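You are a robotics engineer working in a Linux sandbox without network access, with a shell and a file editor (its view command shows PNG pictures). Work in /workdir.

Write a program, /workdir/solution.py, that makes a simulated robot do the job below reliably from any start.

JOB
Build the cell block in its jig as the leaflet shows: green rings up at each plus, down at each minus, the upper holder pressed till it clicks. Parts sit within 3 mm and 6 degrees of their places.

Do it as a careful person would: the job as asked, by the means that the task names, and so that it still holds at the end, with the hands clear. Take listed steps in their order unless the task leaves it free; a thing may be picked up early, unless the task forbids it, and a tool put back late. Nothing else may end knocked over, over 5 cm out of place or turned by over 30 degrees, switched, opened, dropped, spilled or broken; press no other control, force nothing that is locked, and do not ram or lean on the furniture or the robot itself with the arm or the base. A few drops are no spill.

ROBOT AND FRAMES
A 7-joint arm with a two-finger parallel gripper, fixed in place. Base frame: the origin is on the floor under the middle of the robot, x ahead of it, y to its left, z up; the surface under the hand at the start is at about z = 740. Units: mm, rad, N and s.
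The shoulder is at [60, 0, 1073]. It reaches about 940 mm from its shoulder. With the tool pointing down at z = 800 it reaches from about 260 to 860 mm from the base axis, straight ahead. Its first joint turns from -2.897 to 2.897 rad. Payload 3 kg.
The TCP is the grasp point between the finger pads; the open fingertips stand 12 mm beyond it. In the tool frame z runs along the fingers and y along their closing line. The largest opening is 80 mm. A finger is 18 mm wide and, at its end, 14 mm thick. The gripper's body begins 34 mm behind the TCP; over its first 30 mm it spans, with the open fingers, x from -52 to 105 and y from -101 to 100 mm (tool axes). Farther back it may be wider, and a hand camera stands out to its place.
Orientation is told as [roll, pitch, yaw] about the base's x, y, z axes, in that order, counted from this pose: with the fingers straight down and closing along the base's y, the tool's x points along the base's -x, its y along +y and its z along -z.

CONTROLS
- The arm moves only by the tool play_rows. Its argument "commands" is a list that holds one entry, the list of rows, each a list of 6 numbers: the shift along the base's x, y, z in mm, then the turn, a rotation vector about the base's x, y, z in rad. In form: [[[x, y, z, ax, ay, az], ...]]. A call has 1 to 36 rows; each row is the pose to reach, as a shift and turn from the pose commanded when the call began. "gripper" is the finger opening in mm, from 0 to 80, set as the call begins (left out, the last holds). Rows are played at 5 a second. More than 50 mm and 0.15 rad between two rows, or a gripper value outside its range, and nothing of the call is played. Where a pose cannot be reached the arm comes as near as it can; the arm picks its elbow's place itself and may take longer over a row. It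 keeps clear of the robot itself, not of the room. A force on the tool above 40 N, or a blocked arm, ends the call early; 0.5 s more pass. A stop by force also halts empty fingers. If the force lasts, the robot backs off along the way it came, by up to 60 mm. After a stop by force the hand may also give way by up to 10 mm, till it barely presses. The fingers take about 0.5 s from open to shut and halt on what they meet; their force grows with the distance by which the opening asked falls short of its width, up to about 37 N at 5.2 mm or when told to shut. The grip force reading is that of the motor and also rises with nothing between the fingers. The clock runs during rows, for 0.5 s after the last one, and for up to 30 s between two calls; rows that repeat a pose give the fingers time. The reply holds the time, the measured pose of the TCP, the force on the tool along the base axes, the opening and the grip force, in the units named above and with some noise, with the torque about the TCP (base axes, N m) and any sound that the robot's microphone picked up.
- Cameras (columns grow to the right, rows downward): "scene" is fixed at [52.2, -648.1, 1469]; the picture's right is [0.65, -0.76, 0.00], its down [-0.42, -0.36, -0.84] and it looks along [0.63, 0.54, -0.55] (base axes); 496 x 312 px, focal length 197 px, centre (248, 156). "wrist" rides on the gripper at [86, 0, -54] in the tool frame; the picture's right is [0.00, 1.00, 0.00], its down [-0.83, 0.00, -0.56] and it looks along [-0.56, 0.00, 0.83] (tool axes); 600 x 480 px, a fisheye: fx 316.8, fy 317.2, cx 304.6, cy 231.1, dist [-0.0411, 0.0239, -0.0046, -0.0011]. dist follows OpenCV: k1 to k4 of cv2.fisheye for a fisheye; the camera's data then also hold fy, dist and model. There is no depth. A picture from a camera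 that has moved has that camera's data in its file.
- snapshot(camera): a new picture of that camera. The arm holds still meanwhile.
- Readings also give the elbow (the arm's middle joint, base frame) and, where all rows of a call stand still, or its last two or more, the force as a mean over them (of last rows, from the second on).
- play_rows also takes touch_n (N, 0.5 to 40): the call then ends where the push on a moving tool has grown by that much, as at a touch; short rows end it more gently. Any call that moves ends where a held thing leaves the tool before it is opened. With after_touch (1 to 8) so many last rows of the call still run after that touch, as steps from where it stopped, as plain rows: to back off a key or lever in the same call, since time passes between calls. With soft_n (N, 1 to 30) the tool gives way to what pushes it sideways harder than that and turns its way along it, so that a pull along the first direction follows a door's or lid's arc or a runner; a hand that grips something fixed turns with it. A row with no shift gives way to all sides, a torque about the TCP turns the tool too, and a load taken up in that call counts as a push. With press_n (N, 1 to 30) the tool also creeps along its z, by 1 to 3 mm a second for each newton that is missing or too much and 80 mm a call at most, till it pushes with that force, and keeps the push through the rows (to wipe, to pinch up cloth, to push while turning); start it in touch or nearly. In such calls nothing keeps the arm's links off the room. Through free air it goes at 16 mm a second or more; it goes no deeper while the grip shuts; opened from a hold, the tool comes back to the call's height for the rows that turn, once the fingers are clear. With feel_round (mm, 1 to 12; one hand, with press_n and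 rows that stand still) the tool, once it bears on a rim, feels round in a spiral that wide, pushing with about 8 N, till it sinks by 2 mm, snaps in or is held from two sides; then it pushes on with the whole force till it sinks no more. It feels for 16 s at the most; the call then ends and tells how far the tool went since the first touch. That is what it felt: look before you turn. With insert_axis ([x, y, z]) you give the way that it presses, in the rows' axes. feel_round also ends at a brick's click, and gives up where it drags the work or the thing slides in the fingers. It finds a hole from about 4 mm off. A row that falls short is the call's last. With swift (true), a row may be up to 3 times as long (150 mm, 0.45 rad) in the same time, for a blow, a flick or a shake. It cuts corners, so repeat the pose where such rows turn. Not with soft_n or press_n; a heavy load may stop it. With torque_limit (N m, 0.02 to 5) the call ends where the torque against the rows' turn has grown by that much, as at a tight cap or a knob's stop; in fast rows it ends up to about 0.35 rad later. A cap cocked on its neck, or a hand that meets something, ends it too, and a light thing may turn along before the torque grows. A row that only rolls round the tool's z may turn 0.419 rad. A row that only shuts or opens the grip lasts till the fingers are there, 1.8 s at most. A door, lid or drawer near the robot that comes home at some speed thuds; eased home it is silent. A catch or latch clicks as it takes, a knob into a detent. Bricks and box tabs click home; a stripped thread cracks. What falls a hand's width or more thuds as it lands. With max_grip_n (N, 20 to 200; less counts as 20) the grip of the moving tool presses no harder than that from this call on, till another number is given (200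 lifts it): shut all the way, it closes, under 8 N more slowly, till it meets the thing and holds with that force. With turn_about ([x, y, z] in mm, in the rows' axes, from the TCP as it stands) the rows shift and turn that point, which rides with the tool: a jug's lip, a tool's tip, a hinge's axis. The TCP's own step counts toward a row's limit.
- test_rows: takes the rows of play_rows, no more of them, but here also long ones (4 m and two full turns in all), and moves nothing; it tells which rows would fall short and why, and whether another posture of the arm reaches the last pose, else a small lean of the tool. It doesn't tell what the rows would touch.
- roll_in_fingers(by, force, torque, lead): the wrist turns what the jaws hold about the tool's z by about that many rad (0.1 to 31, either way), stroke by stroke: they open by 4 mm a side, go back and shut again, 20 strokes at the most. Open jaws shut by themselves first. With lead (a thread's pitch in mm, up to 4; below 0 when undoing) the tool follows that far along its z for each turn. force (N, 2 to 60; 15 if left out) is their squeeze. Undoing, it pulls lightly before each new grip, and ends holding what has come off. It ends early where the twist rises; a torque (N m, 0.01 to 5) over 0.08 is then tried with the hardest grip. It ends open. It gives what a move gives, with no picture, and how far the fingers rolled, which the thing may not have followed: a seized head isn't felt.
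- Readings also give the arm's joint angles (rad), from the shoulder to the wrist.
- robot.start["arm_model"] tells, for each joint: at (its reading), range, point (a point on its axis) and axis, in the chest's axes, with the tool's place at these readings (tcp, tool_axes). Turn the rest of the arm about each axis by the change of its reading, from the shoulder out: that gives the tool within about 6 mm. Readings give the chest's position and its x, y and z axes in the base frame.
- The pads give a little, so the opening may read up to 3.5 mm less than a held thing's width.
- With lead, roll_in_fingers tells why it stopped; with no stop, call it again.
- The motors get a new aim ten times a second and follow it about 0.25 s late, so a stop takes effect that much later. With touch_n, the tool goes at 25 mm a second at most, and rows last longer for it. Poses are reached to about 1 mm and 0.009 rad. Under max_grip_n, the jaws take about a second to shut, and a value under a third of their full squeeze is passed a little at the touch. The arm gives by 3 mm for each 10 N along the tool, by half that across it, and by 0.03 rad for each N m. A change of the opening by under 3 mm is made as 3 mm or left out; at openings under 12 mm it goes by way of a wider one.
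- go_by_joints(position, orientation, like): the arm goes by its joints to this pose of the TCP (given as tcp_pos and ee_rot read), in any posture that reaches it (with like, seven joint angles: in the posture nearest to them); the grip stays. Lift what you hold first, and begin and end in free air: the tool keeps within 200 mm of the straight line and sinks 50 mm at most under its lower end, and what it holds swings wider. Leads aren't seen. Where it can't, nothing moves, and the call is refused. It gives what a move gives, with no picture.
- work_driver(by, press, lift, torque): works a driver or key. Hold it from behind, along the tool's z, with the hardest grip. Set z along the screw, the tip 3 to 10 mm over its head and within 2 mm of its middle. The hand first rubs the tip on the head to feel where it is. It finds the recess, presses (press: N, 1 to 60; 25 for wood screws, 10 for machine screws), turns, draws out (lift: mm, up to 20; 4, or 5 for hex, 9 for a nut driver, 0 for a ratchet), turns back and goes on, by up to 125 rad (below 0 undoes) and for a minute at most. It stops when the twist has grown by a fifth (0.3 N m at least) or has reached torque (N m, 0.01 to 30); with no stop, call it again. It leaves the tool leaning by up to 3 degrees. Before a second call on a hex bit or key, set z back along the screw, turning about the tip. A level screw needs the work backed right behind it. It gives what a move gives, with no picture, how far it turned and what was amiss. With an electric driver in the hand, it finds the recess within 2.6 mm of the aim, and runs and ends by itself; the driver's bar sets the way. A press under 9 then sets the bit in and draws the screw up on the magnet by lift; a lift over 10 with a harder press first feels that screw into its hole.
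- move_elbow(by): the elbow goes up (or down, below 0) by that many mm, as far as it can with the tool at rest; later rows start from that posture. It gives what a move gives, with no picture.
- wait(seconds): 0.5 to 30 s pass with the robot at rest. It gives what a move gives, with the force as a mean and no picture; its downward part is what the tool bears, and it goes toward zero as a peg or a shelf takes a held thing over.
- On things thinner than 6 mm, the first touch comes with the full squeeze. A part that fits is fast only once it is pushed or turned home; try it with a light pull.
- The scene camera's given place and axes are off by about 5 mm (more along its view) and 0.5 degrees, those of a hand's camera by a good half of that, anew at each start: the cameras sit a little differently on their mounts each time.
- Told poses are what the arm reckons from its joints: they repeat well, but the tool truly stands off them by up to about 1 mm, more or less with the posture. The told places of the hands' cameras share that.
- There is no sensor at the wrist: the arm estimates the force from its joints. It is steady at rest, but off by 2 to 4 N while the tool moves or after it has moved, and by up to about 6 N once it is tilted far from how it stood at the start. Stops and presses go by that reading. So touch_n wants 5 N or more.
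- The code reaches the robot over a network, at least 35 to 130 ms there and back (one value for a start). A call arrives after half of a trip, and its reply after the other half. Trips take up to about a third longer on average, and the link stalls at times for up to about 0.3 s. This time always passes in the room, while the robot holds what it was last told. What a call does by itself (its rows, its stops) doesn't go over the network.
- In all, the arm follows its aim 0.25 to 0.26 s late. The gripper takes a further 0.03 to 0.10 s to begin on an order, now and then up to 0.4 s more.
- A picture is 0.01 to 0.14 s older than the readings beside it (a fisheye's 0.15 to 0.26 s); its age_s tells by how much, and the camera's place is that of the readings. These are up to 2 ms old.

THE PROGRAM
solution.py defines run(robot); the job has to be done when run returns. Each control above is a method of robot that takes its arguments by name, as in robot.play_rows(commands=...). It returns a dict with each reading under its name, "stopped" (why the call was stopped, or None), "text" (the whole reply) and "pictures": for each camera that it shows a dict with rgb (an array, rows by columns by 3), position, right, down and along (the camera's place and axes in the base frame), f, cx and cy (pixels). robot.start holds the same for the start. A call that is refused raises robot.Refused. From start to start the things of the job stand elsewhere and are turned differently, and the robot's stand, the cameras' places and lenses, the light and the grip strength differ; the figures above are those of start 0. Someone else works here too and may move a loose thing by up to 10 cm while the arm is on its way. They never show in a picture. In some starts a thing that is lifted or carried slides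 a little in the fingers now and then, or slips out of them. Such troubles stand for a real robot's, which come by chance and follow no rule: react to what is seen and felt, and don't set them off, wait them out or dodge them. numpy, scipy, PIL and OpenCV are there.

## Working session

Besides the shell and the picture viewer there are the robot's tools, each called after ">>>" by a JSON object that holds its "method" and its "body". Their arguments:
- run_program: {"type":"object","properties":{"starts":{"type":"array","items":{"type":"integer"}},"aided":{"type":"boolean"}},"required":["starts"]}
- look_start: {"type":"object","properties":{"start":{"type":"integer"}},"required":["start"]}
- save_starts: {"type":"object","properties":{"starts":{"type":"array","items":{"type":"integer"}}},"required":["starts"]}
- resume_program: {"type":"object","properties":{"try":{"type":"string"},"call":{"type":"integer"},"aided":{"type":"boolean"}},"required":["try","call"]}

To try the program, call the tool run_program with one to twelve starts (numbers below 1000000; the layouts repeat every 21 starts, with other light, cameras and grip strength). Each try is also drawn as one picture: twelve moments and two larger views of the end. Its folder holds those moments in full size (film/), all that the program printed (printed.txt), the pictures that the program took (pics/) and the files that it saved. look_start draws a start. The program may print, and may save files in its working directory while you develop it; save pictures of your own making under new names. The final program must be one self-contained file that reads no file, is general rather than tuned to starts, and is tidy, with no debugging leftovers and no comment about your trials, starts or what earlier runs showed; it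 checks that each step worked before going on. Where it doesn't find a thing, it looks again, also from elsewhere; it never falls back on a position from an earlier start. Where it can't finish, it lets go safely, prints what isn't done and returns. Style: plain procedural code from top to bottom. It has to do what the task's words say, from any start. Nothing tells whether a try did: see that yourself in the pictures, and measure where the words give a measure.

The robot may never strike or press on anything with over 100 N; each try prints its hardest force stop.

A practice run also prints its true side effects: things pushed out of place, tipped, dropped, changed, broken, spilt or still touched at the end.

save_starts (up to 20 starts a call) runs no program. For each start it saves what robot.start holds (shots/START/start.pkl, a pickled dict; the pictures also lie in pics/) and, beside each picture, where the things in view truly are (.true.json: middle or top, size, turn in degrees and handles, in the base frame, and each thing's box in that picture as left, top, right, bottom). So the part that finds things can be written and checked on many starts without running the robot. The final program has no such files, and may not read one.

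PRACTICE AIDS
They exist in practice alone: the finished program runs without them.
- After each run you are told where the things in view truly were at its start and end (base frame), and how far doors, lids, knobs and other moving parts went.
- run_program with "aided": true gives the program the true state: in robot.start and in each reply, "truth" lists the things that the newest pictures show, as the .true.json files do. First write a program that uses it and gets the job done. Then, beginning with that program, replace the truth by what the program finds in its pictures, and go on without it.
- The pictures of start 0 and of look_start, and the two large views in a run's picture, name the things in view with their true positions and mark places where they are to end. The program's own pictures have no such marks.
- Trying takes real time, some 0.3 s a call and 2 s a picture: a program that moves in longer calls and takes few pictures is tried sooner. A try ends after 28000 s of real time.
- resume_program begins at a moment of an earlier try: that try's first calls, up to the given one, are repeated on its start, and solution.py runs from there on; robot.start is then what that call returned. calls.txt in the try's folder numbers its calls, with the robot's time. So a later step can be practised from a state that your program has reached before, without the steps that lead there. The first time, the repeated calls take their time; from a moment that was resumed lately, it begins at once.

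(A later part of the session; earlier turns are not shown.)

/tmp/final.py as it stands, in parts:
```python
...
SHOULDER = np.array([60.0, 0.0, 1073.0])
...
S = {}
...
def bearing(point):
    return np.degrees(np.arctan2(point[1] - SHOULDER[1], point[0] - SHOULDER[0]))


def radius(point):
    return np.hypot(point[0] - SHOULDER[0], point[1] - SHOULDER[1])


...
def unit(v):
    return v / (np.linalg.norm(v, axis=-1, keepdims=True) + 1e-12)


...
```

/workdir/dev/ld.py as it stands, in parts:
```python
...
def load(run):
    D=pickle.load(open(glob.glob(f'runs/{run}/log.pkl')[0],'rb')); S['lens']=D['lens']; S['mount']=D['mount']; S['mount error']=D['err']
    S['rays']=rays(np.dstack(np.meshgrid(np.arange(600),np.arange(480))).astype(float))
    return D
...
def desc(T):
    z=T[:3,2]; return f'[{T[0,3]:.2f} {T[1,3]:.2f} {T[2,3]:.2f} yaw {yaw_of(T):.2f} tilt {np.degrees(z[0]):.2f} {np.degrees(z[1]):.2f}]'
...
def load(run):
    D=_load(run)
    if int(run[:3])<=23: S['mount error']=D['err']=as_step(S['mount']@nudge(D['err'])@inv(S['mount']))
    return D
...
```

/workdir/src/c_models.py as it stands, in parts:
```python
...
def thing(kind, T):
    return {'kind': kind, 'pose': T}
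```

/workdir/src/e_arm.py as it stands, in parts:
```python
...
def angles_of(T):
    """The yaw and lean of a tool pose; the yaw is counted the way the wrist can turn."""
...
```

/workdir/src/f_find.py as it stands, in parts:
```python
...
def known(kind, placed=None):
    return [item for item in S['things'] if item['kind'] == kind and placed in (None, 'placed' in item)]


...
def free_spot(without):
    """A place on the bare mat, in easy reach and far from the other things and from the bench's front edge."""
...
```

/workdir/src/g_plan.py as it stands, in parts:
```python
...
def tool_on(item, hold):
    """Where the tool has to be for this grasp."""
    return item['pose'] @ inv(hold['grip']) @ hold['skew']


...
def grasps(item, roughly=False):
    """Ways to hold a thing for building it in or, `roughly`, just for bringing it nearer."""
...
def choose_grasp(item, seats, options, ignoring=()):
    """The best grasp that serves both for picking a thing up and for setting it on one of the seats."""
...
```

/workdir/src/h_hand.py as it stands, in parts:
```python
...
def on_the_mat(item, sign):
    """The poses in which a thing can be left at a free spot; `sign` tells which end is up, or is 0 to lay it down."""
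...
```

>>> {"method": "run_program", "body": {"starts": [88,89,90,91,92,93,94,95,96,97,98,99]}}

```text
start 88: the program ran to its end; ended at 1011 s after 541 calls; force stops 0; side effects: none; picture: runs/060_start88/film.png
truly, at the start (base frame, mm): black lower holder middle [754.0, 230.0, 776.0], turned -178.0 degrees; green sensing board middle [639.0, 625.0, 781.0], turned -21.0 degrees; banded cell middle [875.0, -38.0, 775.0], turned -83.0 degrees; banded cell middle [518.0, -109.0, 775.0], turned -15.0 degrees; banded cell middle [725.0, -180.0, 781.0], turned 116.0 degrees; banded cell middle [679.0, -182.0, 781.0], turned 69.0 degrees; banded cell middle [831.0, -64.0, 775.0], turned 105.0 degrees; banded cell middle [673.0, 387.0, 781.0], turned 155.0 degrees; banded cell middle [675.0, -90.0, 781.0], turned -119.0 degrees; banded cell middle [719.0, 395.0, 781.0], turned -158.0 degrees; banded cell middle [792.0, 495.0, 775.0], turned -89.0 degrees; banded cell middle [657.0, 478.0, 781.0], turned -33.0 degrees; banded cell middle [665.0, 432.0, 781.0], turned 61.0 degrees; banded cell middle [702.0, 486.0, 781.0], turned 14.0 degrees; tabbed nickel plate middle [486.0, -6.0, 750.0], turned -12.0 degrees; tabbed nickel plate middle [645.0, -262.0, 750.0], turned -8.0 degrees
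truly, at the end (base frame, mm): black lower holder middle [595.0, 149.0, 786.0], turned 90.0 degrees; banded cell middle [577.0, 88.0, 787.0], turned -9.0 degrees; banded cell middle [612.0, 88.0, 787.0], turned 92.0 degrees; tabbed nickel plate middle [594.0, 100.0, 835.0], turned 90.0 degrees; tabbed nickel plate middle [595.0, 149.0, 835.0], turned 90.0 degrees; tabbed nickel plate middle [595.0, 198.0, 835.0], turned 90.0 degrees; blue upper holder middle [595.0, 149.0, 821.0], turned -90.0 degrees; yellow cell caddy middle [700.0, -135.0, 752.0], turned -88.0 degrees; leaflet middle [955.0, 267.0, 873.0], turned -90.0 degrees; yellow cell caddy middle [687.0, 436.0, 752.0], turned -80.0 degrees
upper holder: the upper holder is not where it was
The cell block is built.

start 89: the program ran to its end; ended at 878 s after 465 calls; force stops 0; side effects: none; picture: runs/060_start89/film.png
truly, at the start (base frame, mm): black lower holder middle [812.0, 233.0, 776.0], turned -17.0 degrees; green sensing board middle [620.0, 609.0, 781.0], turned 28.0 degrees; banded cell middle [808.0, -169.0, 781.0], turned 16.0 degrees; banded cell middle [652.0, -77.0, 775.0], turned 104.0 degrees; banded cell middle [805.0, -215.0, 781.0], turned 110.0 degrees; banded cell middle [759.0, -211.0, 781.0], turned 63.0 degrees; banded cell middle [758.0, -37.0, 775.0], turned 156.0 degrees; banded cell middle [624.0, 322.0, 775.0], turned 0.0 degrees; banded cell middle [766.0, -120.0, 781.0], turned -125.0 degrees; banded cell middle [759.0, 384.0, 781.0], turned 159.0 degrees; banded cell middle [784.0, 423.0, 781.0], turned 65.0 degrees; banded cell middle [545.0, 501.0, 775.0], turned 72.0 degrees; banded cell middle [746.0, 448.0, 781.0], turned 18.0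 degrees; banded cell middle [809.0, 462.0, 781.0], turned -29.0 degrees; tabbed nickel plate middle [665.0, -404.0, 750.0], turned -13.0 degrees; tabbed nickel plate middle [501.0, -195.0, 750.0], turned 101.0 degrees
truly, at the end (base frame, mm): black lower holder middle [645.0, 150.0, 786.0], turned -90.0 degrees; banded cell middle [628.0, 88.0, 787.0], turned -20.0 degrees; banded cell middle [663.0, 88.0, 787.0], turned -170.0 degrees; tabbed nickel plate middle [646.0, 149.0, 835.0], turned 90.0 degrees; tabbed nickel plate middle [646.0, 100.0, 835.0], turned -90.0 degrees; tabbed nickel plate middle [646.0, 198.0, 835.0], turned 90.0 degrees; blue upper holder middle [646.0, 150.0, 821.0], turned -90.0 degrees; yellow cell caddy middle [785.0, -167.0, 752.0], turned -94.0 degrees; yellow cell caddy middle [765.0, 435.0, 752.0], turned -123.0 degrees; leaflet middle [1025.0, 206.0, 873.0], turned -93.0 degrees
The cell block is built.

start 90: the program ran to its end; ended at 1006 s after 541 calls; force stops 1, the hardest at 40 N; side effects: none; picture: runs/060_start90/film.png
truly, at the start (base frame, mm): black lower holder middle [833.0, 221.0, 776.0], turned 7.0 degrees; green sensing board middle [620.0, 547.0, 781.0], turned -18.0 degrees; banded cell middle [828.0, -166.0, 775.0], turned 46.0 degrees; banded cell middle [700.0, -233.0, 781.0], turned -61.0 degrees; banded cell middle [712.0, -297.0, 781.0], turned 80.0 degrees; banded cell middle [674.0, -271.0, 781.0], turned 33.0 degrees; banded cell middle [820.0, -114.0, 775.0], turned -169.0 degrees; banded cell middle [551.0, 290.0, 775.0], turned 8.0 degrees; banded cell middle [725.0, -195.0, 781.0], turned -155.0 degrees; banded cell middle [763.0, 346.0, 781.0], turned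 -166.0 degrees; banded cell middle [761.0, 392.0, 781.0], turned 100.0 degrees; banded cell middle [584.0, 457.0, 775.0], turned -31.0 degrees; banded cell middle [715.0, 390.0, 781.0], turned 53.0 degrees; banded cell middle [759.0, 438.0, 781.0], turned 6.0 degrees; tabbed nickel plate middle [903.0, -196.0, 750.0], turned -33.0 degrees; tabbed nickel plate middle [822.0, -383.0, 750.0], turned -62.0 degrees
truly, at the end (base frame, mm): black lower holder middle [645.0, 99.0, 786.0], turned -90.0 degrees; banded cell middle [628.0, 112.0, 788.0], turned -48.0 degrees; banded cell middle [628.0, 136.0, 788.0], turned -162.0 degrees; banded cell middle [628.0, 38.0, 788.0], turned 152.0 degrees; banded cell middle [628.0, 87.0, 788.0], turned -53.0 degrees; banded cell middle [628.0, 161.0, 788.0], turned -75.0 degrees; banded cell middle [663.0, 38.0, 788.0], turned 80.0 degrees; tabbed nickel plate middle [646.0, 148.0, 835.0], turned -90.0 degrees; tabbed nickel plate middle [646.0, 99.0, 835.0], turned -90.0 degrees; tabbed nickel plate middle [646.0, 50.0, 835.0], turned -90.0 degrees; blue upper holder middle [646.0, 99.0, 821.0], turned -90.0 degrees; yellow cell caddy middle [719.0, -246.0, 752.0], turned -124.0 degrees; yellow cell caddy middle [738.0, 391.0, 752.0], turned -88.0 degrees
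plus cell in the near row, column 5: the cell slipped out of the fingers
The cell block is built.

start 91: the program ran to its end; ended at 1047 s after 589 calls; force stops 0; side effects: none; picture: runs/060_start91/film.png
truly, at the start (base frame, mm): black lower holder middle [754.0, 214.0, 776.0], turned 0.0 degrees; green sensing board middle [548.0, 566.0, 781.0], turned -42.0 degrees; banded cell middle [769.0, -170.0, 781.0], turned 22.0 degrees; banded cell middle [535.0, -74.0, 775.0], turned -135.0 degrees; banded cell middle [770.0, -216.0, 781.0], turned 116.0 degrees; banded cell middle [725.0, -218.0, 781.0], turned 69.0 degrees; banded cell middle [767.0, -124.0, 781.0], turned -72.0 degrees; banded cell middle [464.0, 183.0, 775.0], turned 55.0 degrees; banded cell middle [721.0, -126.0, 781.0], turned -119.0 degrees; banded cell middle [795.0, 349.0, 781.0], turned -171.0 degrees; banded cell middle [797.0, 395.0, 781.0], turned 95.0 degrees; banded cell middle [669.0, 405.0, 775.0], turned 166.0 degrees; banded cell middle [751.0, 397.0, 781.0], turned 48.0 degrees; banded cell middle [799.0, 441.0, 781.0], turned 1.0 degrees; tabbed nickel plate middle [610.0, -102.0, 750.0], turned 126.0 degrees; tabbed nickel plate middle [743.0, -308.0, 750.0], turned 62.0 degrees
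truly, at the end (base frame, mm): black lower holder middle [596.0, 99.0, 786.0], turned -90.0 degrees; banded cell middle [578.0, 112.0, 787.0], turned -119.0 degrees; banded cell middle [578.0, 136.0, 787.0], turned -140.0 degrees; banded cell middle [578.0, 87.0, 787.0], turned 173.0 degrees; banded cell middle [578.0, 161.0, 787.0], turned -56.0 degrees; banded cell middle [578.0, 63.0, 787.0], turned 25.0 degrees; banded cell middle [578.0, 38.0, 787.0], turned -13.0 degrees; banded cell middle [613.0, 38.0, 787.0], turned 78.0 degrees; tabbed nickel plate middle [595.0, 50.0, 835.0], turned -90.0 degrees; tabbed nickel plate middle [596.0, 148.0, 835.0], turned 90.0 degrees; tabbed nickel plate middle [595.0, 99.0, 835.0], turned -91.0 degrees; blue upper holder middle [596.0, 99.0, 821.0], turned 90.0 degrees; yellow cell caddy middle [746.0, -171.0, 752.0], turned -88.0 degrees; leaflet middle [997.0, 112.0, 873.0], turned -79.0 degrees; yellow cell caddy middle [774.0, 396.0, 752.0], turned -93.0 degrees
nickel plate 2: the plate would not go in
The cell block is built.

start 92: the program ran to its end; ended at 1400 s after 706 calls; force stops 0; side effects: none; picture: runs/060_start92/film.png
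truly, at the start (base frame, mm): black lower holder middle [767.0, 192.0, 776.0], turned -70.0 degrees; green sensing board middle [655.0, 566.0, 781.0], turned -21.0 degrees; banded cell middle [727.0, -226.0, 781.0], turned 29.0 degrees; banded cell middle [682.0, -233.0, 781.0], turned -18.0 degrees; banded cell middle [735.0, -271.0, 781.0], turned 123.0 degrees; banded cell middle [689.0, -278.0, 781.0], turned 76.0 degrees; banded cell middle [799.0, -119.0, 775.0], turned -61.0 degrees; banded cell middle [584.0, 282.0, 775.0], turned -161.0 degrees; banded cell middle [675.0, -188.0, 781.0], turned -112.0 degrees; banded cell middle [665.0, 351.0, 781.0], turned -160.0 degrees; banded cell middle [659.0, 396.0, 781.0], turned 106.0 degrees; banded cell middle [607.0, 436.0, 781.0], turned -35.0 degrees; banded cell middle [613.0, 390.0, 781.0], turned 59.0 degrees; banded cell middle [653.0, 442.0, 781.0], turned 12.0 degrees; tabbed nickel plate middle [860.0, -177.0, 750.0], turned 97.0 degrees; tabbed nickel plate middle [698.0, -398.0, 750.0], turned -5.0 degrees
truly, at the end (base frame, mm): black lower holder middle [595.0, 99.0, 786.0], turned -90.0 degrees; banded cell middle [578.0, 38.0, 787.0], turned -7.0 degrees; banded cell middle [613.0, 38.0, 787.0], turned -129.0 degrees; tabbed nickel plate middle [595.0, 50.0, 835.0], turned 90.0 degrees; tabbed nickel plate middle [596.0, 148.0, 835.0], turned 90.0 degrees; tabbed nickel plate middle [595.0, 99.0, 835.0], turned 90.0 degrees; blue upper holder middle [595.0, 99.0, 821.0], turned 90.0 degrees; yellow cell caddy middle [705.0, -229.0, 752.0], turned -81.0 degrees; yellow cell caddy middle [636.0, 393.0, 752.0], turned -82.0 degrees; leaflet middle [1002.0, 151.0, 873.0], turned -101.0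 degrees
lower holder: the lower holder slipped out of the fingers
board: the board slipped out of the fingers
board: the board slipped out of the fingers
board: the board could not be gripped and has been dragged into the open
The cell block is built.

start 93: the program ran to its end; ended at 933 s after 524 calls; force stops 0; side effects: none; picture: runs/060_start93/film.png
truly, at the start (base frame, mm): black lower holder middle [732.0, 199.0, 776.0], turned -77.0 degrees; green sensing board middle [739.0, 525.0, 781.0], turned 21.0 degrees; banded cell middle [870.0, -182.0, 775.0], turned -3.0 degrees; banded cell middle [667.0, -211.0, 781.0], turned -33.0 degrees; banded cell middle [708.0, -262.0, 781.0], turned 108.0 degrees; banded cell middle [662.0, -257.0, 781.0], turned 61.0 degrees; banded cell middle [810.0, -81.0, 775.0], turned 173.0 degrees; banded cell middle [703.0, 340.0, 775.0], turned -9.0 degrees; banded cell middle [672.0, -165.0, 781.0], turned -127.0 degrees; banded cell middle [630.0, 345.0, 781.0], turned -176.0 degrees; banded cell middle [794.0, 336.0, 775.0], turned -98.0 degrees; banded cell middle [597.0, 443.0, 781.0], turned -51.0 degrees; banded cell middle [591.0, 397.0, 781.0], turned 43.0 degrees; banded cell middle [643.0, 437.0, 781.0], turned -4.0 degrees; tabbed nickel plate middle [526.0, -131.0, 750.0], turned -135.0 degrees; tabbed nickel plate middle [580.0, -260.0, 750.0], turned 15.0 degrees
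truly, at the end (base frame, mm): black lower holder middle [595.0, 99.0, 786.0], turned -90.0 degrees; banded cell middle [577.0, 62.0, 787.0], turned -49.0 degrees; banded cell middle [577.0, 87.0, 787.0], turned 125.0 degrees; banded cell middle [577.0, 161.0, 787.0], turned -39.0 degrees; banded cell middle [577.0, 38.0, 787.0], turned -22.0 degrees; banded cell middle [612.0, 38.0, 787.0], turned -147.0 degrees; banded cell middle [577.0, 112.0, 787.0], turned -66.0 degrees; banded cell middle [577.0, 136.0, 787.0], turned 101.0 degrees; tabbed nickel plate middle [595.0, 50.0, 835.0], turned -90.0 degrees; tabbed nickel plate middle [594.0, 99.0, 835.0], turned 90.0 degrees; tabbed nickel plate middle [595.0, 148.0, 835.0], turned 90.0 degrees; blue upper holder middle [595.0, 99.0, 821.0], turned -90.0 degrees; yellow cell caddy middle [690.0, -213.0, 752.0], turned -96.0 degrees; leaflet middle [990.0, 93.0, 873.0], turned -100.0 degrees; yellow cell caddy middle [613.0, 394.0, 752.0], turned -98.0 degrees
The cell block is built.

start 94: the program ran to its end; ended at 1000 s after 528 calls; force stops 0; side effects: none; picture: runs/060_start94/film.png
truly, at the start (base frame, mm): black lower holder middle [704.0, 246.0, 776.0], turned -2.0 degrees; green sensing board middle [699.0, 540.0, 781.0], turned -1.0 degrees; banded cell middle [655.0, -160.0, 781.0], turned 10.0 degrees; banded cell middle [609.0, -152.0, 781.0], turned -37.0 degrees; banded cell middle [647.0, -205.0, 781.0], turned 104.0 degrees; banded cell middle [602.0, -198.0, 781.0], turned 57.0 degrees; banded cell middle [768.0, -178.0, 775.0], turned -66.0 degrees; banded cell middle [572.0, 308.0, 775.0], turned -106.0 degrees; banded cell middle [617.0, -107.0,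 781.0], turned -131.0 degrees; banded cell middle [720.0, 350.0, 781.0], turned -157.0 degrees; banded cell middle [711.0, 395.0, 781.0], turned 109.0 degrees; banded cell middle [591.0, 446.0, 775.0], turned 151.0 degrees; banded cell middle [666.0, 386.0, 781.0], turned 62.0 degrees; banded cell middle [702.0, 440.0, 781.0], turned 15.0 degrees; tabbed nickel plate middle [440.0, -353.0, 750.0], turned 164.0 degrees; tabbed nickel plate middle [772.0, -451.0, 750.0], turned -67.0 degrees
truly, at the end (base frame, mm): black lower holder middle [595.0, 100.0, 786.0], turned -90.0 degrees; banded cell middle [577.0, 161.0, 787.0], turned 12.0 degrees; banded cell middle [577.0, 137.0, 787.0], turned -146.0 degrees; banded cell middle [577.0, 38.0, 788.0], turned -26.0 degrees; banded cell middle [613.0, 38.0, 787.0], turned 92.0 degrees; tabbed nickel plate middle [595.0, 50.0, 835.0], turned -90.0 degrees; tabbed nickel plate middle [595.0, 148.0, 835.0], turned 90.0 degrees; tabbed nickel plate middle [595.0, 99.0, 835.0], turned 90.0 degrees; blue upper holder middle [595.0, 100.0, 821.0], turned -90.0 degrees; yellow cell caddy middle [632.0, -156.0, 752.0], turned -100.0 degrees; leaflet middle [987.0, 114.0, 873.0], turned -97.0 degrees; yellow cell caddy middle [688.0, 390.0, 752.0], turned -79.0 degrees
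nickel plate 1: the fingers missed the plate
The cell block is built.

start 95: the program ran to its end; ended at 938 s after 496 calls; force stops 0; side effects: none; picture: runs/060_start95/film.png
truly, at the start (base frame, mm): black lower holder middle [718.0, 317.0, 776.0], turned -6.0 degrees; green sensing board middle [749.0, 577.0, 781.0], turned 1.0 degrees; banded cell middle [788.0, -154.0, 775.0], turned -114.0 degrees; banded cell middle [675.0, -139.0, 781.0], turned -19.0 degrees; banded cell middle [727.0, -178.0, 781.0], turned 122.0 degrees; banded cell middle [682.0, -185.0, 781.0], turned 75.0 degrees; banded cell middle [812.0, -93.0, 775.0], turned -117.0 degrees; banded cell middle [563.0, 317.0, 775.0], turned -112.0 degrees; banded cell middle [668.0, -94.0, 781.0], turned -113.0 degrees; banded cell middle [725.0, 402.0, 781.0], turned -166.0 degrees; banded cell middle [803.0, 449.0, 775.0], turned -149.0 degrees; banded cell middle [675.0, 492.0, 781.0], turned -41.0 degrees; banded cell middle [677.0, 446.0, 781.0], turned 53.0 degrees; banded cell middle [721.0, 494.0, 781.0], turned 6.0 degrees; tabbed nickel plate middle [531.0, -114.0, 750.0], turned 75.0 degrees; tabbed nickel plate middle [500.0, -270.0, 750.0], turned 69.0 degrees
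truly, at the end (base frame, mm): black lower holder middle [595.0, 149.0, 786.0], turned -90.0 degrees; banded cell middle [578.0, 211.0, 787.0], turned -99.0 degrees; banded cell middle [578.0, 162.0, 787.0], turned -49.0 degrees; banded cell middle [578.0, 186.0, 787.0], turned -132.0 degrees; banded cell middle [578.0, 137.0, 787.0], turned -179.0 degrees; banded cell middle [578.0, 112.0, 787.0], turned -141.0 degrees; banded cell middle [578.0, 88.0, 787.0], turned -8.0 degrees; banded cell middle [613.0, 88.0, 787.0], turned 81.0 degrees; tabbed nickel plate middle [596.0, 100.0, 835.0], turned 90.0 degrees; tabbed nickel plate middle [596.0, 149.0, 835.0], turned 90.0 degrees; tabbed nickel plate middle [596.0, 198.0, 835.0], turned -90.0 degrees; blue upper holder middle [596.0, 149.0, 821.0], turned -90.0 degrees; yellow cell caddy middle [698.0, -136.0, 752.0], turned -82.0 degrees; leaflet middle [985.0, 132.0, 873.0], turned -80.0 degrees; yellow cell caddy middle [700.0, 447.0, 752.0], turned -88.0 degrees
The cell block is built.

start 96: the program ran to its end; ended at 1300 s after 664 calls; force stops 0; side effects: none; picture: runs/060_start96/film.png
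truly, at the start (base frame, mm): black lower holder middle [744.0, 199.0, 776.0], turned 136.0 degrees; green sensing board middle [671.0, 534.0, 781.0], turned -30.0 degrees; banded cell middle [873.0, -192.0, 775.0], turned 40.0 degrees; banded cell middle [681.0, -211.0, 781.0], turned -31.0 degrees; banded cell middle [724.0, -260.0, 781.0], turned 110.0 degrees; banded cell middle [678.0, -256.0, 781.0], turned 63.0 degrees; banded cell middle [762.0, -88.0, 775.0], turned 153.0 degrees; banded cell middle [500.0, 363.0, 775.0], turned -57.0 degrees; banded cell middle [685.0, -165.0, 781.0], turned -125.0 degrees; banded cell middle [729.0, 338.0, 781.0], turned -177.0 degrees; banded cell middle [736.0, 384.0, 781.0], turned 89.0 degrees; banded cell middle [559.0, 443.0, 775.0], turned 1.0 degrees; banded cell middle [690.0, 391.0, 781.0], turned 42.0 degrees; banded cell middle [743.0, 429.0, 781.0], turned -5.0 degrees; tabbed nickel plate middle [547.0, -186.0, 750.0], turned 179.0 degrees; tabbed nickel plate middle [809.0, -295.0, 750.0], turned -23.0 degrees
truly, at the end (base frame, mm): black lower holder middle [596.0, 101.0, 786.0], turned 90.0 degrees; banded cell middle [613.0, 39.0, 787.0], turned -175.0 degrees; banded cell middle [578.0, 39.0, 787.0], turned 1.0 degrees; tabbed nickel plate middle [596.0, 51.0, 835.0], turned -89.0 degrees; tabbed nickel plate middle [596.0, 150.0, 835.0], turned -90.0 degrees; tabbed nickel plate middle [596.0, 101.0, 835.0], turned -90.0 degrees; blue upper holder middle [596.0, 101.0, 821.0], turned 90.0 degrees; yellow cell caddy middle [704.0, -212.0, 752.0], turned -94.0 degrees; leaflet middle [993.0, 90.0, 873.0], turned -86.0 degrees; yellow cell caddy middle [713.0, 387.0, 752.0], turned -99.0 degrees
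minus cell in the far row, column 2: the cell slipped out of the fingers
upper holder: the upper holder slipped out of the fingers
nickel plate 1: the plate slipped out of the fingers
nickel plate 3: the plate slipped out of the fingers
The cell block is built.

start 97: the program ran to its end; ended at 1542 s after 676 calls; force stops 0; side effects: wj cell on the floor; picture: runs/060_start97/film.png
truly, at the start (base frame, mm): black lower holder middle [753.0, 192.0, 776.0], turned 137.0 degrees; green sensing board middle [582.0, 568.0, 781.0], turned -15.0 degrees; banded cell middle [833.0, -191.0, 775.0], turned 150.0 degrees; banded cell middle [669.0, -203.0, 781.0], turned -24.0 degrees; banded cell middle [717.0, -247.0, 781.0], turned 117.0 degrees; banded cell middle [671.0, -249.0, 781.0], turned 70.0 degrees; banded cell middle [763.0, -141.0, 775.0], turned -11.0 degrees; banded cell middle [637.0, 318.0, 775.0], turned 84.0 degrees; banded cell middle [667.0, -157.0, 781.0], turned -118.0 degrees; banded cell middle [738.0, 332.0, 781.0], turned -170.0 degrees; banded cell middle [811.0, 392.0, 775.0], turned 56.0 degrees; banded cell middle [655.0, 474.0, 750.0], turned 47.0 degrees; banded cell middle [694.0, 380.0, 781.0], turned 49.0 degrees; banded cell middle [742.0, 424.0, 781.0], turned 2.0 degrees; tabbed nickel plate middle [813.0, 22.0, 750.0], turned -73.0 degrees; tabbed nickel plate middle [575.0, -274.0, 750.0], turned 110.0 degrees
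truly, at the end (base frame, mm): black lower holder middle [595.0, 99.0, 786.0], turned 90.0 degrees; green sensing board middle [582.0, 568.0, 781.0], turned -15.0 degrees; banded cell middle [613.0, 111.0, 787.0], turned 180.0 degrees; banded cell middle [717.0, -247.0, 781.0], turned 117.0 degrees; banded cell middle [671.0, -249.0, 781.0], turned 70.0 degrees; banded cell middle [612.0, 62.0, 787.0], turned 18.0 degrees; banded cell middle [578.0, 161.0, 787.0], turned 54.0 degrees; banded cell middle [667.0, -157.0, 781.0], turned -118.0 degrees; banded cell middle [738.0, 332.0, 781.0], turned -170.0 degrees; banded cell middle [613.0, 161.0, 787.0], turned -34.0 degrees; banded cell middle [577.0, 111.0, 787.0], turned -59.0 degrees; banded cell middle [694.0, 380.0, 781.0], turned 49.0 degrees; banded cell middle [742.0, 424.0, 781.0], turned 2.0 degrees; tabbed nickel plate middle [813.0, 22.0, 750.0], turned -73.0 degrees; tabbed nickel plate middle [575.0, -274.0, 750.0], turned 110.0 degrees; tabbed nickel plate middle [477.0, -88.0, 750.0], turned 106.0 degrees
plus cell in the near row, column 5: no cell for this place was found
plus cell in the near row, column 5: no cell for this place was found
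plus cell in the near row, column 5: no cell for this place was found
plus cell in the near row, column 5: no cell for this place was found
plus cell in the near row, column 5: no cell for this place was found
Stopped: gave up on the plus cell in the near row, column 5. Not done: plus cell in the near row, column 5; minus cell in the far row, column 2; minus

start 98: the program ran to its end; ended at 1159 s after 608 calls; force stops 0; side effects: none; picture: runs/060_start98/film.png
truly, at the start (base frame, mm): black lower holder middle [746.0, 259.0, 776.0], turned -86.0 degrees; green sensing board middle [701.0, 580.0, 781.0], turned 8.0 degrees; banded cell middle [786.0, -21.0, 775.0], turned 172.0 degrees; banded cell middle [517.0, -157.0, 775.0], turned 164.0 degrees; banded cell middle [732.0, -194.0, 781.0], turned 119.0 degrees; banded cell middle [686.0, -198.0, 781.0], turned 72.0 degrees; banded cell middle [787.0, 27.0, 775.0], turned -71.0 degrees; banded cell middle [626.0, 326.0, 775.0], turned -38.0 degrees; banded cell middle [678.0, -107.0, 781.0], turned -116.0 degrees; banded cell middle [745.0, 392.0, 781.0], turned 177.0 degrees; banded cell middle [757.0, 436.0, 781.0], turned 83.0 degrees; banded cell middle [575.0, 372.0, 775.0], turned 25.0 degrees; banded cell middle [713.0, 448.0, 781.0], turned 36.0 degrees; tabbed nickel plate middle [458.0, 45.0, 750.0], turned 43.0 degrees; tabbed nickel plate middle [479.0, -365.0, 750.0], turned 32.0 degrees; tabbed nickel plate middle [714.0, -318.0, 750.0], turned -132.0 degrees
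truly, at the end (base frame, mm): black lower holder middle [596.0, 149.0, 786.0], turned -90.0 degrees; banded cell middle [613.0, 88.0, 787.0], turned -169.0 degrees; banded cell middle [578.0, 88.0, 787.0], turned -101.0 degrees; tabbed nickel plate middle [596.0, 100.0, 835.0], turned 90.0 degrees; tabbed nickel plate middle [596.0, 149.0, 835.0], turned 90.0 degrees; tabbed nickel plate middle [596.0, 198.0, 835.0], turned -90.0 degrees; blue upper holder middle [596.0, 149.0, 821.0], turned -90.0 degrees; yellow cell caddy middle [705.0, -150.0, 752.0], turned -85.0 degrees; leaflet middle [964.0, 167.0, 873.0], turned -87.0 degrees; yellow cell caddy middle [735.0, 442.0, 752.0], turned -105.0 degrees
lower holder: the lower holder is not where it was
minus cell in the far row, column 6: the cell slipped out of the fingers
board: the board slipped out of the fingers
The cell block is built.

start 99: the program ran to its end; ended at 2091 s after 871 calls; force stops 0; side effects: none; picture: runs/060_start99/film.png
truly, at the start (base frame, mm): black lower holder middle [728.0, -335.0, 776.0], turned 87.0 degrees; green sensing board middle [852.0, 22.0, 781.0], turned -76.0 degrees; banded cell middle [496.0, -630.0, 775.0], turned -149.0 degrees; banded cell middle [292.0, -501.0, 775.0], turned 42.0 degrees; banded cell middle [421.0, -604.0, 781.0], turned 71.0 degrees; banded cell middle [387.0, -573.0, 781.0], turned 24.0 degrees; banded cell middle [574.0, -507.0, 775.0], turned -107.0 degrees; banded cell middle [689.0, -184.0, 775.0], turned -79.0 degrees; banded cell middle [449.0, -505.0, 781.0], turned -164.0 degrees; banded cell middle [837.0, -258.0, 781.0], turned 147.0 degrees; banded cell middle [870.0, -226.0, 781.0], turned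 53.0 degrees; banded cell middle [752.0, -57.0, 775.0], turned -156.0 degrees; banded cell middle [838.0, -193.0, 781.0], turned 6.0 degrees; banded cell middle [903.0, -193.0, 781.0], turned -41.0 degrees; tabbed nickel plate middle [372.0, -399.0, 750.0], turned 20.0 degrees; tabbed nickel plate middle [231.0, -579.0, 750.0], turned -36.0 degrees
truly, at the end (base frame, mm): black lower holder middle [562.0, -280.0, 786.0], turned 45.0 degrees; green sensing board middle [852.0, 22.0, 781.0], turned -76.0 degrees; banded cell middle [584.0, -284.0, 787.0], turned -120.0 degrees; banded cell middle [524.0, -294.0, 787.0], turned 58.0 degrees; banded cell middle [531.0, -335.0, 787.0], turned 146.0 degrees; banded cell middle [576.0, -241.0, 787.0], turned 55.0 degrees; banded cell middle [548.0, -319.0, 787.0], turned -92.0 degrees; banded cell middle [559.0, -259.0, 787.0], turned -109.0 degrees; banded cell middle [541.0, -276.0, 787.0], turned -133.0 degrees; banded cell middle [692.0, -33.0, 750.0], turned -60.0 degrees; banded cell middle [618.0, -249.0, 787.0], turned 145.0 degrees; banded cell middle [593.0, -224.0, 787.0], turned 159.0 degrees; banded cell middle [566.0, -301.0, 787.0], turned 35.0 degrees; banded cell middle [601.0, -266.0, 787.0], turned -131.0 degrees; tabbed nickel plate middle [372.0, -399.0, 750.0], turned 20.0 degrees; tabbed nickel plate middle [231.0, -579.0, 750.0], turned -36.0 degrees
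ipped and has been dragged into the open
minus cell in the near row, column 6: the cell could not be gripped and has been dragged into the open
minus cell in the near row, column 6: the cell could not be gripped and has been dragged into the open
minus cell in the near row, column 6: the cell could not be gripped and has been dragged into the open
Stopped: gave up on the minus cell in the near row, column 6. Not done: minus cell in the near row, column 6; board; upper holder; nickel plate 1; nic
```

```bash
cd /workdir; grep -v "^\[.*\] \(locate\|grip\|base\|settled\|down\|straight\|CHECKPOINT $\)" runs/060_start97/full.txt | cut -c1-190 | head -70
```

```text
[10 p5] marks [1. 0. 1. 0. 1. 0.]
[34 p17] stray [652.26 468.96 765.  ] cell [655.50 472.71 748.00 yaw 47.46 tilt -42.06 38.90] [0.39, 0.83, 0.36, 0.31, 0.53, 0.45]
[34 p17] STEP lower holder
[36 p17] PART lower holder [752.66 191.47 739.87] [47.38  0.    0.  ] [-80.    0.   74.5]
[43 p19] pick lower holder [-0.38  0.13 -0.63 -0.06  0.11  0.19] width 4.6 33.7
[57 p21] placed [-0.8  -0.52  1.96] [ 0.    0.   -0.07] 0.89
[57 p21] STEP plus cell in the far row, column 1
[57 p21] PART cell [810.97 390.54 774.92] [210.    11.   -19.05] [-0. -0. 35.]
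[66 p23] pick cell [-0.07 -0.12 -0.43 -0.16 -0.11  0.11] width 20.0 34.0
[80 p25] placed [ 1.74 -0.86  3.  ] [0. 0. 0.] 0.84
[80 p25] STEP plus cell in the far row, column 3
[80 p25] PART cell [ 832.49 -191.18  774.63] [15.  0.  0.] [-0. -0. 27.]
[88 p27] pick cell [-0.34 -0.59  0.16  0.    0.   -0.07] width 21.1 34.0
[102 p29] placed [-0.97 -1.78  1.54] [0. 0. 0.] 0.88
[102 p29] STEP plus cell in the far row, column 5
[102 p29] PART cell [ 763.18 -141.26  774.13] [15.  0.  0.] [-0. -0. 27.]
[113 p31] pick cell [-0.34 -0.05 -0.75  0.23 -0.23 -0.01] width 20.8 33.5
[124 p33] placed [-1.12 -1.36  1.77] [0. 0. 0.] 0.87
[124 p33] STEP plus cell in the near row, column 1
[124 p33] PART cell [636.95 316.37 774.39] [60.  0.  0.] [ 0.  0. 27.]
[133 p35] pick cell [ 0.41  0.05  0.21  0.23 -0.17 -0.1 ] width 21.1 34.3
[147 p37] placed [-1.31 -0.8   2.04] [0. 0. 0.] 0.88
[147 p37] STEP plus cell in the near row, column 3
[147 p37] PART cell [ 668.64 -203.25  780.37] [60.  0.  0.] [ 0.  0. 27.]
[155 p39] pick cell [ 0.1   0.49 -0.44 -0.11 -0.11  0.18] width 20.8 33.9
[157 p39] >> stopped in row 11: the held thing left the tool; the command {'heard': 'thud'} [604.2, 17.5, 920.5]
plus cell in the near row, column 3: the cell slipped out of the fingers
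[184 p51] stray [560.25 -38.85 765.  ] cell [561.20 -40.38 753.56 yaw -51.50 tilt 31.32 47.15] [0.39, 0.81, 0.4, 0.29, 0.56, 0.53]
[190 p54] stray [652.25 469.15 765.  ] cell [655.48 472.58 748.47 yaw -129.54 tilt -41.95 39.01] [0.4, 0.82, 0.36, 0.33, 0.53, 0.45]
[190 p54] CHECKPOINT stock
[190 p54] STEP plus cell in the near row, column 3
[190 p54] nearer cell [561.2  -40.38 753.56] [56.4 -0.   0. ] [ 0.  0. -0.] [485.73 363.8  750.27]
[200 p56] pick cell [-0.17 -0.33 -0.21 -0.21 -0.06  0.06] width 20.0 33.8
[207 p57] landed [-0.43 -0.21 -0.36  0.14  0.03 -0.05] [-3.6, 0.4, 5.2]
[209 p57] nearer cell [485.73 363.8  750.27] [ 75.   -35.74   9.58] [0. 0. 0.] [485.73 363.8  775.2 ]
[218 p59] pick cell [ 0.07  0.07 -0.42 -0.06 -0.22 -0.3 ] width 20.0 34.2
[220 p59] >> stopped in row 4: the held thing left the tool; the commande {} [496.7, 392.1, 886.1]
plus cell in the near row, column 3: the cell slipped out of the fingers
[247 p71] stray [652.25 469.15 765.  ] cell [655.52 472.72 748.23 yaw -130.05 tilt -41.95 39.02] [0.39, 0.84, 0.34, 0.34, 0.52, 0.46]
[253 p74] stray [484.25 353.15 765.  ] cell [487.86 349.96 749.38 yaw -15.08 tilt 14.80 55.33] [0.4, 0.77, 0.37, 0.3, 0.48, 0.43]
[253 p74] CHECKPOINT stock
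[253 p74] STEP plus cell in the near row, column 3
[253 p74] nearer cell [487.86 349.96 749.38] [ 75.02 -41.54  11.11] [-0.  0. -0.] [485.73 363.8  775.2 ]
[260 p76] pick cell [-0.11  0.49 -0.15 -0.17  0.09  0.06] width 20.0 33.6
[266 p77] landed [-0.14 -0.    0.5  -0.09 -0.18  0.04] [-2.5, -1.7, 3.3]
[268 p77] PART cell [485.73 363.8  775.2 ] [75.  0.  0.] [-0. -0. 27.]
[279 p79] pick cell [-0.06  0.23 -0.06 -0.    0.17  0.11] width 20.8 34.0
[281 p79] >> stopped in row 12: the held thing left the tool; the command {'heard': 'thud'} [570.1, 130.2, 920.0]
plus cell in the near row, column 3: the cell slipped out of the fingers
[285 p79] >> None {'heard': 'thud, thud'} [358.5, 362.5, 1020.3]
[308 p91] stray [652.25 469.15 765.  ] cell [655.54 472.61 748.50 yaw -132.18 tilt -41.97 39.00] [0.38, 0.83, 0.36, 0.33, 0.52, 0.46]
[314 p94] placed [0. 0. 0.] [0. 0. 0.] 0.0
[314 p94] stray [577.51 110.39 794.28] cell [612.76 109.91 776.30 yaw -47.59 tilt 0.60 -1.34] [0.12, 0.14, 0.16, 0.72, 0.22, 0.22]
[314 p94] stray [594.79  99.26 832.58] cell [590.51 131.90 835.25 yaw 109.85 tilt 28.67 10.05] [0.06, 0.12, 0.08, 0.09, 0.04, 0.04]
[314 p94] stray [594.92 159.26 832.58] cell [582.57 137.60 844.23 yaw 132.99 tilt -21.82 -14.36] [0.11, 0.07, 0.08, 0.18, 0.16, 0.11]
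[314 p94] stray [594.66  39.26 832.58] cell [599.61 114.98 830.22 yaw 21.31 tilt 24.23 20.08] [0.05, 0.09, 0.11, 0.09, 0.09, 0.1]
[314 p94] CHECKPOINT stock
[314 p94] STEP plus cell in the near row, column 3
[314 p94] nearer cell [655.54 472.61 748.5 ] [-42.9   14.98  16.12] [ 0. -0. -0.] [516.14 389.79 750.3 ]
[322 p96] pick cell [-0.53  0.07 -0.09  0.04  0.   -0.09] width 20.0 34.3
[331 p97] landed [-0.2  -0.74  0.56 -0.15 -0.1  -0.04] [-2.1, 0.9, 2.7]
[333 p97] nearer cell [516.14 389.79 750.3 ] [-30.    18.5   32.04] [-0. -0.  0.] [516.14 389.79 775.2 ]
[341 p99] pick cell [ 0.25 -0.09 -0.47  0.   -0.1   0.15] width 20.0 33.9
[352 p100] landed [-0.09 -0.21 -0.08  0.23 -0.22 -0.2 ] [-2.2, 0.3, 6.3]
[354 p100] PART cell [516.14 389.79 775.2 ] [75.  0.  0.] [ 0.  0. 27.]
[362 p102] pick cell [-0.15 -0.21  0.4   0.11  0.11 -0.11] width 21.1 33.6
[376 p104] placed [-1.26 -0.81  1.49] [ 0.  0. -0.] 0.82
[376 p104] STEP plus cell in the near row, column 5
plus cell in the near row, column 5: no cell for this place was found
[403 p116] placed [0. 0. 0.] [0. 0. 0.] 0.0
```

```bash
cd /workdir && grep -v "^\[.*\] \(locate\|grip\|base\|settled\|down\|straight\|CHECKPOINT $\)" runs/060_start99/full.txt | cut -c1-190 | tail -n +45 | head -70
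```

```text
[266 p64] STEP minus cell in the far row, column 6
[266 p64] PART cell [ 420.82 -604.69  783.99] [-30.   0.  -0.] [  0.   0. -27.]
[273 p66] pick cell [-0.19  0.28 -0.14  0.29 -0.   -0.21] width 20.6 33.9
[287 p68] placed [-0.45  0.3   1.76] [ 0. -0.  0.] 0.76
[287 p68] STEP minus cell in the near row, column 2
[287 p68] PART cell [ 387.21 -573.7   783.47] [-30.   0.  -0.] [ -0.    0.  -38.5]
[298 p70] pick cell [ 0.12 -0.29 -0.22 -0.    0.29  0.08] width 19.9 33.8
[312 p72] placed [0.37 0.42 0.78] [ 0.  0. -0.] 0.84
[312 p72] STEP minus cell in the near row, column 4
[312 p72] PART cell [ 449.75 -505.82  782.57] [-15.   0.   0.] [  0.    0.  -38.5]
[319 p74] pick cell [-0.45 -0.05 -0.54 -0.    0.   -0.27] width 19.9 34.1
[332 p76] placed [-0.76  0.64  0.53] [-0.  0.  0.] 0.8
[332 p76] STEP minus cell in the near row, column 6
[332 p76] nearer cell [532.69 -83.32 750.89] [65.1 -0.   0. ] [0. 0. 0.] [697.55 -55.93 750.26]
[339 p78] pick cell [ 0.    0.18 -0.06 -0.11  0.11 -0.22] width 19.9 34.0
[345 p79] landed [ 0.02 -0.71 -2.45  0.08  0.04 -0.07] [-0.3, -0.6, 0.8]
[347 p79] nearer cell [697.55 -55.93 750.26] [-75.    35.74   9.58] [-0. -0.  0.] [697.55 -55.93 775.  ]
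minus cell in the near row, column 6: the cell is not where it was
[379 p93] stray [761.92 -78.37 765.  ] cell [767.17 -81.75 751.00 yaw 24.73 tilt -23.89 52.07] [0.39, 0.78, 0.38, 0.35, 0.57, 0.53]
[379 p93] CHECKPOINT stock
[379 p93] STEP minus cell in the near row, column 6
[379 p93] nearer cell [767.17 -81.75 751.  ] [-65.36  -0.    -0.  ] [ 0.  0. -0.] [697.55 -55.93 750.27]
[387 p95] pick cell [-0.16  0.34  0.09 -0.17  0.11  0.06] width 19.9 34.4
[393 p96] landed [-0.48 -0.8  -1.41 -0.1   0.26 -0.09] [-1.2, 0.3, 5.4]
[395 p96] drag cell [687.27 -61.80 772.50 yaw 180.00 tilt 0.00 0.00] [-30.78  84.57   0.  ]
[398 p96] dragged [656.60 22.50 765.40 yaw -179.60 tilt 0.11 0.23] [0.3, -1.6, -0.7]
minus cell in the near row, column 6: the cell could not be gripped and has been dragged into the open
[425 p108] stray [687.92 -14.37 765.  ] cell [689.40 -14.87 751.40 yaw -59.13 tilt -49.51 -28.82] [0.28, 0.72, 0.32, 0.28, 0.54, 0.44]
[425 p108] CHECKPOINT stock
[425 p108] STEP minus cell in the near row, column 6
[425 p108] nearer cell [689.4  -14.87 751.4 ] [30.2 -0.  -0. ] [ 0.  0. -0.] [697.55 -55.93 750.26]
[433 p110] pick cell [-0.38  0.03 -0.1  -0.    0.11  0.1 ] width 20.0 34.5
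[443 p111] landed [-0.87 -0.52 -1.63 -0.    0.1  -0.06] [0.8, -0.2, 0.1]
[445 p111] drag cell [687.32 -61.88 772.48 yaw 180.00 tilt 0.00 0.00] [-30.78  84.57   0.  ]
[448 p111] dragged [656.70 22.30 756.60 yaw 180.00 tilt 0.00 0.00] [1.8, -0.2, 0.3]
minus cell in the near row, column 6: the cell could not be gripped and has been dragged into the open
[475 p123] stray [691.92 -26.37 765.  ] cell [693.23 -26.80 750.87 yaw -60.70 tilt -49.72 -28.46] [0.26, 0.71, 0.31, 0.25, 0.51, 0.45]
[475 p123] CHECKPOINT stock
[475 p123] STEP minus cell in the near row, column 6
[475 p123] nearer cell [693.23 -26.8  750.87] [29.78 -0.   -0.  ] [0. 0. 0.] [697.55 -55.93 750.27]
[484 p125] pick cell [-0.    0.29 -0.06  0.17  0.23  0.04] width 19.9 33.7
[494 p126] landed [-0.27 -0.57 -1.27  0.33  0.07  0.19] [-0.1, 0.1, 1.3]
[496 p126] drag cell [687.32 -61.89 772.54 yaw 180.00 tilt 0.00 0.00] [-30.78  84.57   0.  ]
[499 p126] dragged [656.60 23.20 761.40 yaw 180.00 tilt -0.06 0.00] [0.0, -0.8, 1.5]
minus cell in the near row, column 6: the cell could not be gripped and has been dragged into the open
[526 p138] stray [679.92 -18.37 765.  ] cell [686.54 -14.30 751.33 yaw 117.95 tilt -49.64 -28.59] [0.28, 0.69, 0.32, 0.3, 0.53, 0.46]
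[526 p138] CHECKPOINT stock
[526 p138] STEP minus cell in the near row, column 6
[526 p138] nearer cell [686.54 -14.3  751.33] [29.94 -0.    0.  ] [ 0.  0. -0.] [697.55 -55.93 750.29]
[528 p139] propped cell [688.75 -13.26 748.56 yaw 115.58 tilt -49.51 -28.71] 0.6140350877192983 1.0
[534 p140] pick cell [ 0.   -0.22  0.36  0.03 -0.04 -0.  ] width 19.9 34.0
[540 p141] landed [-0.95 -0.65 -1.55 -0.1  -0.06  0.04] [0.1, -0.2, 2.4]
[542 p141] drag cell [687.28 -61.82 772.58 yaw 180.00 tilt 0.00 0.00] [-30.78  84.57   0.  ]
[545 p141] dragged [656.00 22.70 760.60 yaw -179.83 tilt 0.17 -0.11] [0.6, -1.7, 0.4]
minus cell in the near row, column 6: the cell could not be gripped and has been dragged into the open
[572 p153] stray [687.92 -20.37 765.  ] cell [689.39 -20.94 750.71 yaw 121.03 tilt -49.36 -29.08] [0.28, 0.72, 0.33, 0.27, 0.52, 0.46]
[572 p153] CHECKPOINT stock
[572 p153] STEP minus cell in the near row, column 6
[572 p153] nearer cell [689.39 -20.94 750.71] [ 30.5    7.11 -12.06] [ 0. -0.  0.] [697.55 -55.93 750.29]
[574 p154] propped cell [689.58 -20.46 751.04 yaw 121.49 tilt -49.36 -29.03] 0.5833333333333334 0.967741935483871
[576 p155] propped cell [689.19 -20.65 751.65 yaw 120.81 tilt -49.39 -29.03] 0.5949367088607594 0.7549668874172185
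[583 p155] pick cell [ 0.44  0.05  0.1  -0.3  -0.01  0.07] width 19.9 33.9
[589 p156] landed [-0.54 -0.78 -1.5  -0.19  0.01  0.02] [0.4, 0.5, 2.0]
[591 p156] drag cell [687.27 -61.80 772.58 yaw 180.00 tilt 0.00 0.00] [-30.78  84.57   0.  ]
[594 p156] dragged [656.70 22.00 753.60 yaw 180.00 tilt 0.11 0.00] [2.5, -2.5, 1.8]
minus cell in the near row, column 6: the cell could not be gripped and has been dragged into the open
[623 p168] stray [691.92 -32.37 765.  ] cell [691.13 -31.07 750.92 yaw 119.23 tilt -49.39 -29.04] [0.29, 0.72, 0.33, 0.27, 0.52, 0.47]
[623 p168] CHECKPOINT stock
[623 p168] STEP minus cell in the near row, column 6
[623 p168] nearer cell [691.13 -31.07 750.92] [30.45  0.    0.  ] [0. 0. 0.] [697.55 -55.93 750.28]
```

```bash
cd /workdir && grep -v "^\[.*\] \(locate\|grip\|base\|settled\|down\|straight\|CHECKPOINT $\)" runs/060_start99/full.txt | cut -c1-190 | head -44 | grep -v "placed\|pick\|PART\|STEP"; cat > dev/t102.py <<'E'
exec(open('dev/ld.py').read())
import zlib
run='060_start99'; D=load(run)
S.update(pickle.loads(zlib.decompress(open(f'runs/{run}/state_425.pkl','rb').read())))
for t in S['things']:
    if t['kind']!='cell' or 'placed' not in t: print(t['kind'],desc(t['pose']),round(radius(t['pose'][:3,3])),round(bearing(t['pose'][:3,3])))
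cell=known('cell',placed=False)[0]; print(free_spot(cell))
S['tried']=[]
for T in on_the_mat(cell,0):
    c=thing('cell',T); old=cell['pose']; cell['pose']=T
    h=choose_grasp(cell,on_the_mat(cell,-1),grasps(cell,roughly=True)); cell['pose']=old
    print(round(-T[:2,2]@unit(T[:2,3]-SHOULDER[:2]),2), desc(T), h and (round(h['cost'],1),angles_of(tool_on(thing('cell',T),h))))
E
time python dev/t102.py
```

```text
[10 p5] marks [1. 0. 1. 0. 1. 0.]
[218 p48] >> stopped in row 13: the held thing left the tool; the command {'heard': 'thud'} [658.0, -243.0, 919.8]
minus cell in the far row, column 4: the cell slipped out of the fingers
[245 p60] stray [531.92 -82.37 765.  ] cell [532.69 -83.32 750.89 yaw -24.80 tilt 24.12 51.97] [0.42, 0.89, 0.33, 0.3, 0.48, 0.5]
[245 p60] CHECKPOINT stock
jig [563.10 -279.02 749.09 yaw -134.82 tilt -0.00 0.00] 575 -29
lower holder [563.12 -279.97 750.89 yaw -134.74 tilt 0.00 0.00] 576 -29
leaflet [767.77 -444.28 740.00 yaw -132.00 tilt 21.29 -19.17] 836 -32
caddy [435.46 -554.38 740.09 yaw 47.39 tilt 0.00 0.00] 670 -56
caddy [853.72 -208.59 740.49 yaw 44.86 tilt 0.00 0.00] 821 -15
upper holder [550.98 -429.66 741.11 yaw 41.95 tilt 0.00 0.00] 652 -41
plate [372.64 -398.99 741.15 yaw 20.65 tilt 0.00 0.00] 507 -52
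plate [222.83 -694.98 740.25 yaw 147.03 tilt 0.00 0.00] 714 -77
plate [231.07 -578.62 741.29 yaw 144.14 tilt 0.00 0.00] 603 -74
board [851.41 22.65 748.23 yaw 104.17 tilt 0.00 0.00] 792 2
stand [851.41 22.65 740.73 yaw 104.17 tilt 0.00 0.00] 792 2
cell [689.40 -14.87 751.40 yaw -59.13 tilt -49.51 -28.82] 630 -1
[697.55 -55.93 740.  ]
-0.09 [697.55 -55.93 750.26 yaw 0.00 tilt 0.00 -57.30] (21.5, array([ 90., -37.,   0.]))
-0.34 [697.55 -55.93 750.26 yaw 15.00 tilt 14.83 -55.34] (21.5, array([105.  , -35.74,  -9.58]))
-0.57 [697.55 -55.93 750.26 yaw 30.00 tilt 28.65 -49.62] (21.5, array([120.  , -32.04, -18.5 ]))
-0.77 [697.55 -55.93 750.26 yaw 45.00 tilt 40.51 -40.51] (36.5, array([120.  , -32.04, -18.5 ]))
-0.91 [697.55 -55.93 750.26 yaw 60.00 tilt 49.62 -28.65] (51.5, array([120.  , -32.04, -18.5 ]))
-0.98 [697.55 -55.93 750.26 yaw 75.00 tilt 55.34 -14.83] None
-1.0 [697.55 -55.93 750.26 yaw 90.00 tilt 57.30 -0.00] None
-0.94 [697.55 -55.93 750.26 yaw 105.00 tilt 55.34 14.83] None
-0.82 [697.55 -55.93 750.26 yaw 120.00 tilt 49.62 28.65] None
-0.64 [697.55 -55.93 750.26 yaw 135.00 tilt 40.51 40.51] None
-0.42 [697.55 -55.93 750.26 yaw 150.00 tilt 28.65 49.62] (51.5, array([-90.,  37.,  -0.]))
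-0.17 [697.55 -55.93 750.26 yaw 165.00 tilt 14.83 55.34] (36.5, array([-90.,  37.,  -0.]))
0.09 [697.55 -55.93 750.26 yaw -180.00 tilt 0.00 57.30] (21.5, array([-90.,  37.,  -0.]))
0.34 [697.55 -55.93 750.26 yaw -165.00 tilt -14.83 55.34] (21.5, array([-75.  ,  35.74,   9.58]))
0.57 [697.55 -55.93 750.26 yaw -150.00 tilt -28.65 49.62] (21.5, array([-60.  ,  32.04,  18.5 ]))
0.77 [697.55 -55.93 750.26 yaw -135.00 tilt -40.51 40.51] (21.5, array([-45.  ,  26.16,  26.16]))
0.91 [697.55 -55.93 750.26 yaw -120.00 tilt -49.62 28.65] (51.5, array([-60.  ,  32.04,  18.5 ]))
0.98 [697.55 -55.93 750.26 yaw -105.00 tilt -55.34 14.83] None
1.0 [697.55 -55.93 750.26 yaw -90.00 tilt -57.30 0.00] None
0.94 [697.55 -55.93 750.26 yaw -75.00 tilt -55.34 -14.83] None
0.82 [697.55 -55.93 750.26 yaw -60.00 tilt -49.62 -28.65] None
0.64 [697.55 -55.93 750.26 yaw -45.00 tilt -40.51 -40.51] (62.0, array([ 75.  , -35.74,   9.58]))
0.42 [697.55 -55.93 750.26 yaw -30.00 tilt -28.65 -49.62] (36.5, array([ 75.  , -35.74,   9.58]))
0.17 [697.55 -55.93 750.26 yaw -15.00 tilt -14.83 -55.34] (21.5, array([ 75.  , -35.74,   9.58]))
real	1m5.514s
user	1m5.310s
sys	0m0.264s
```

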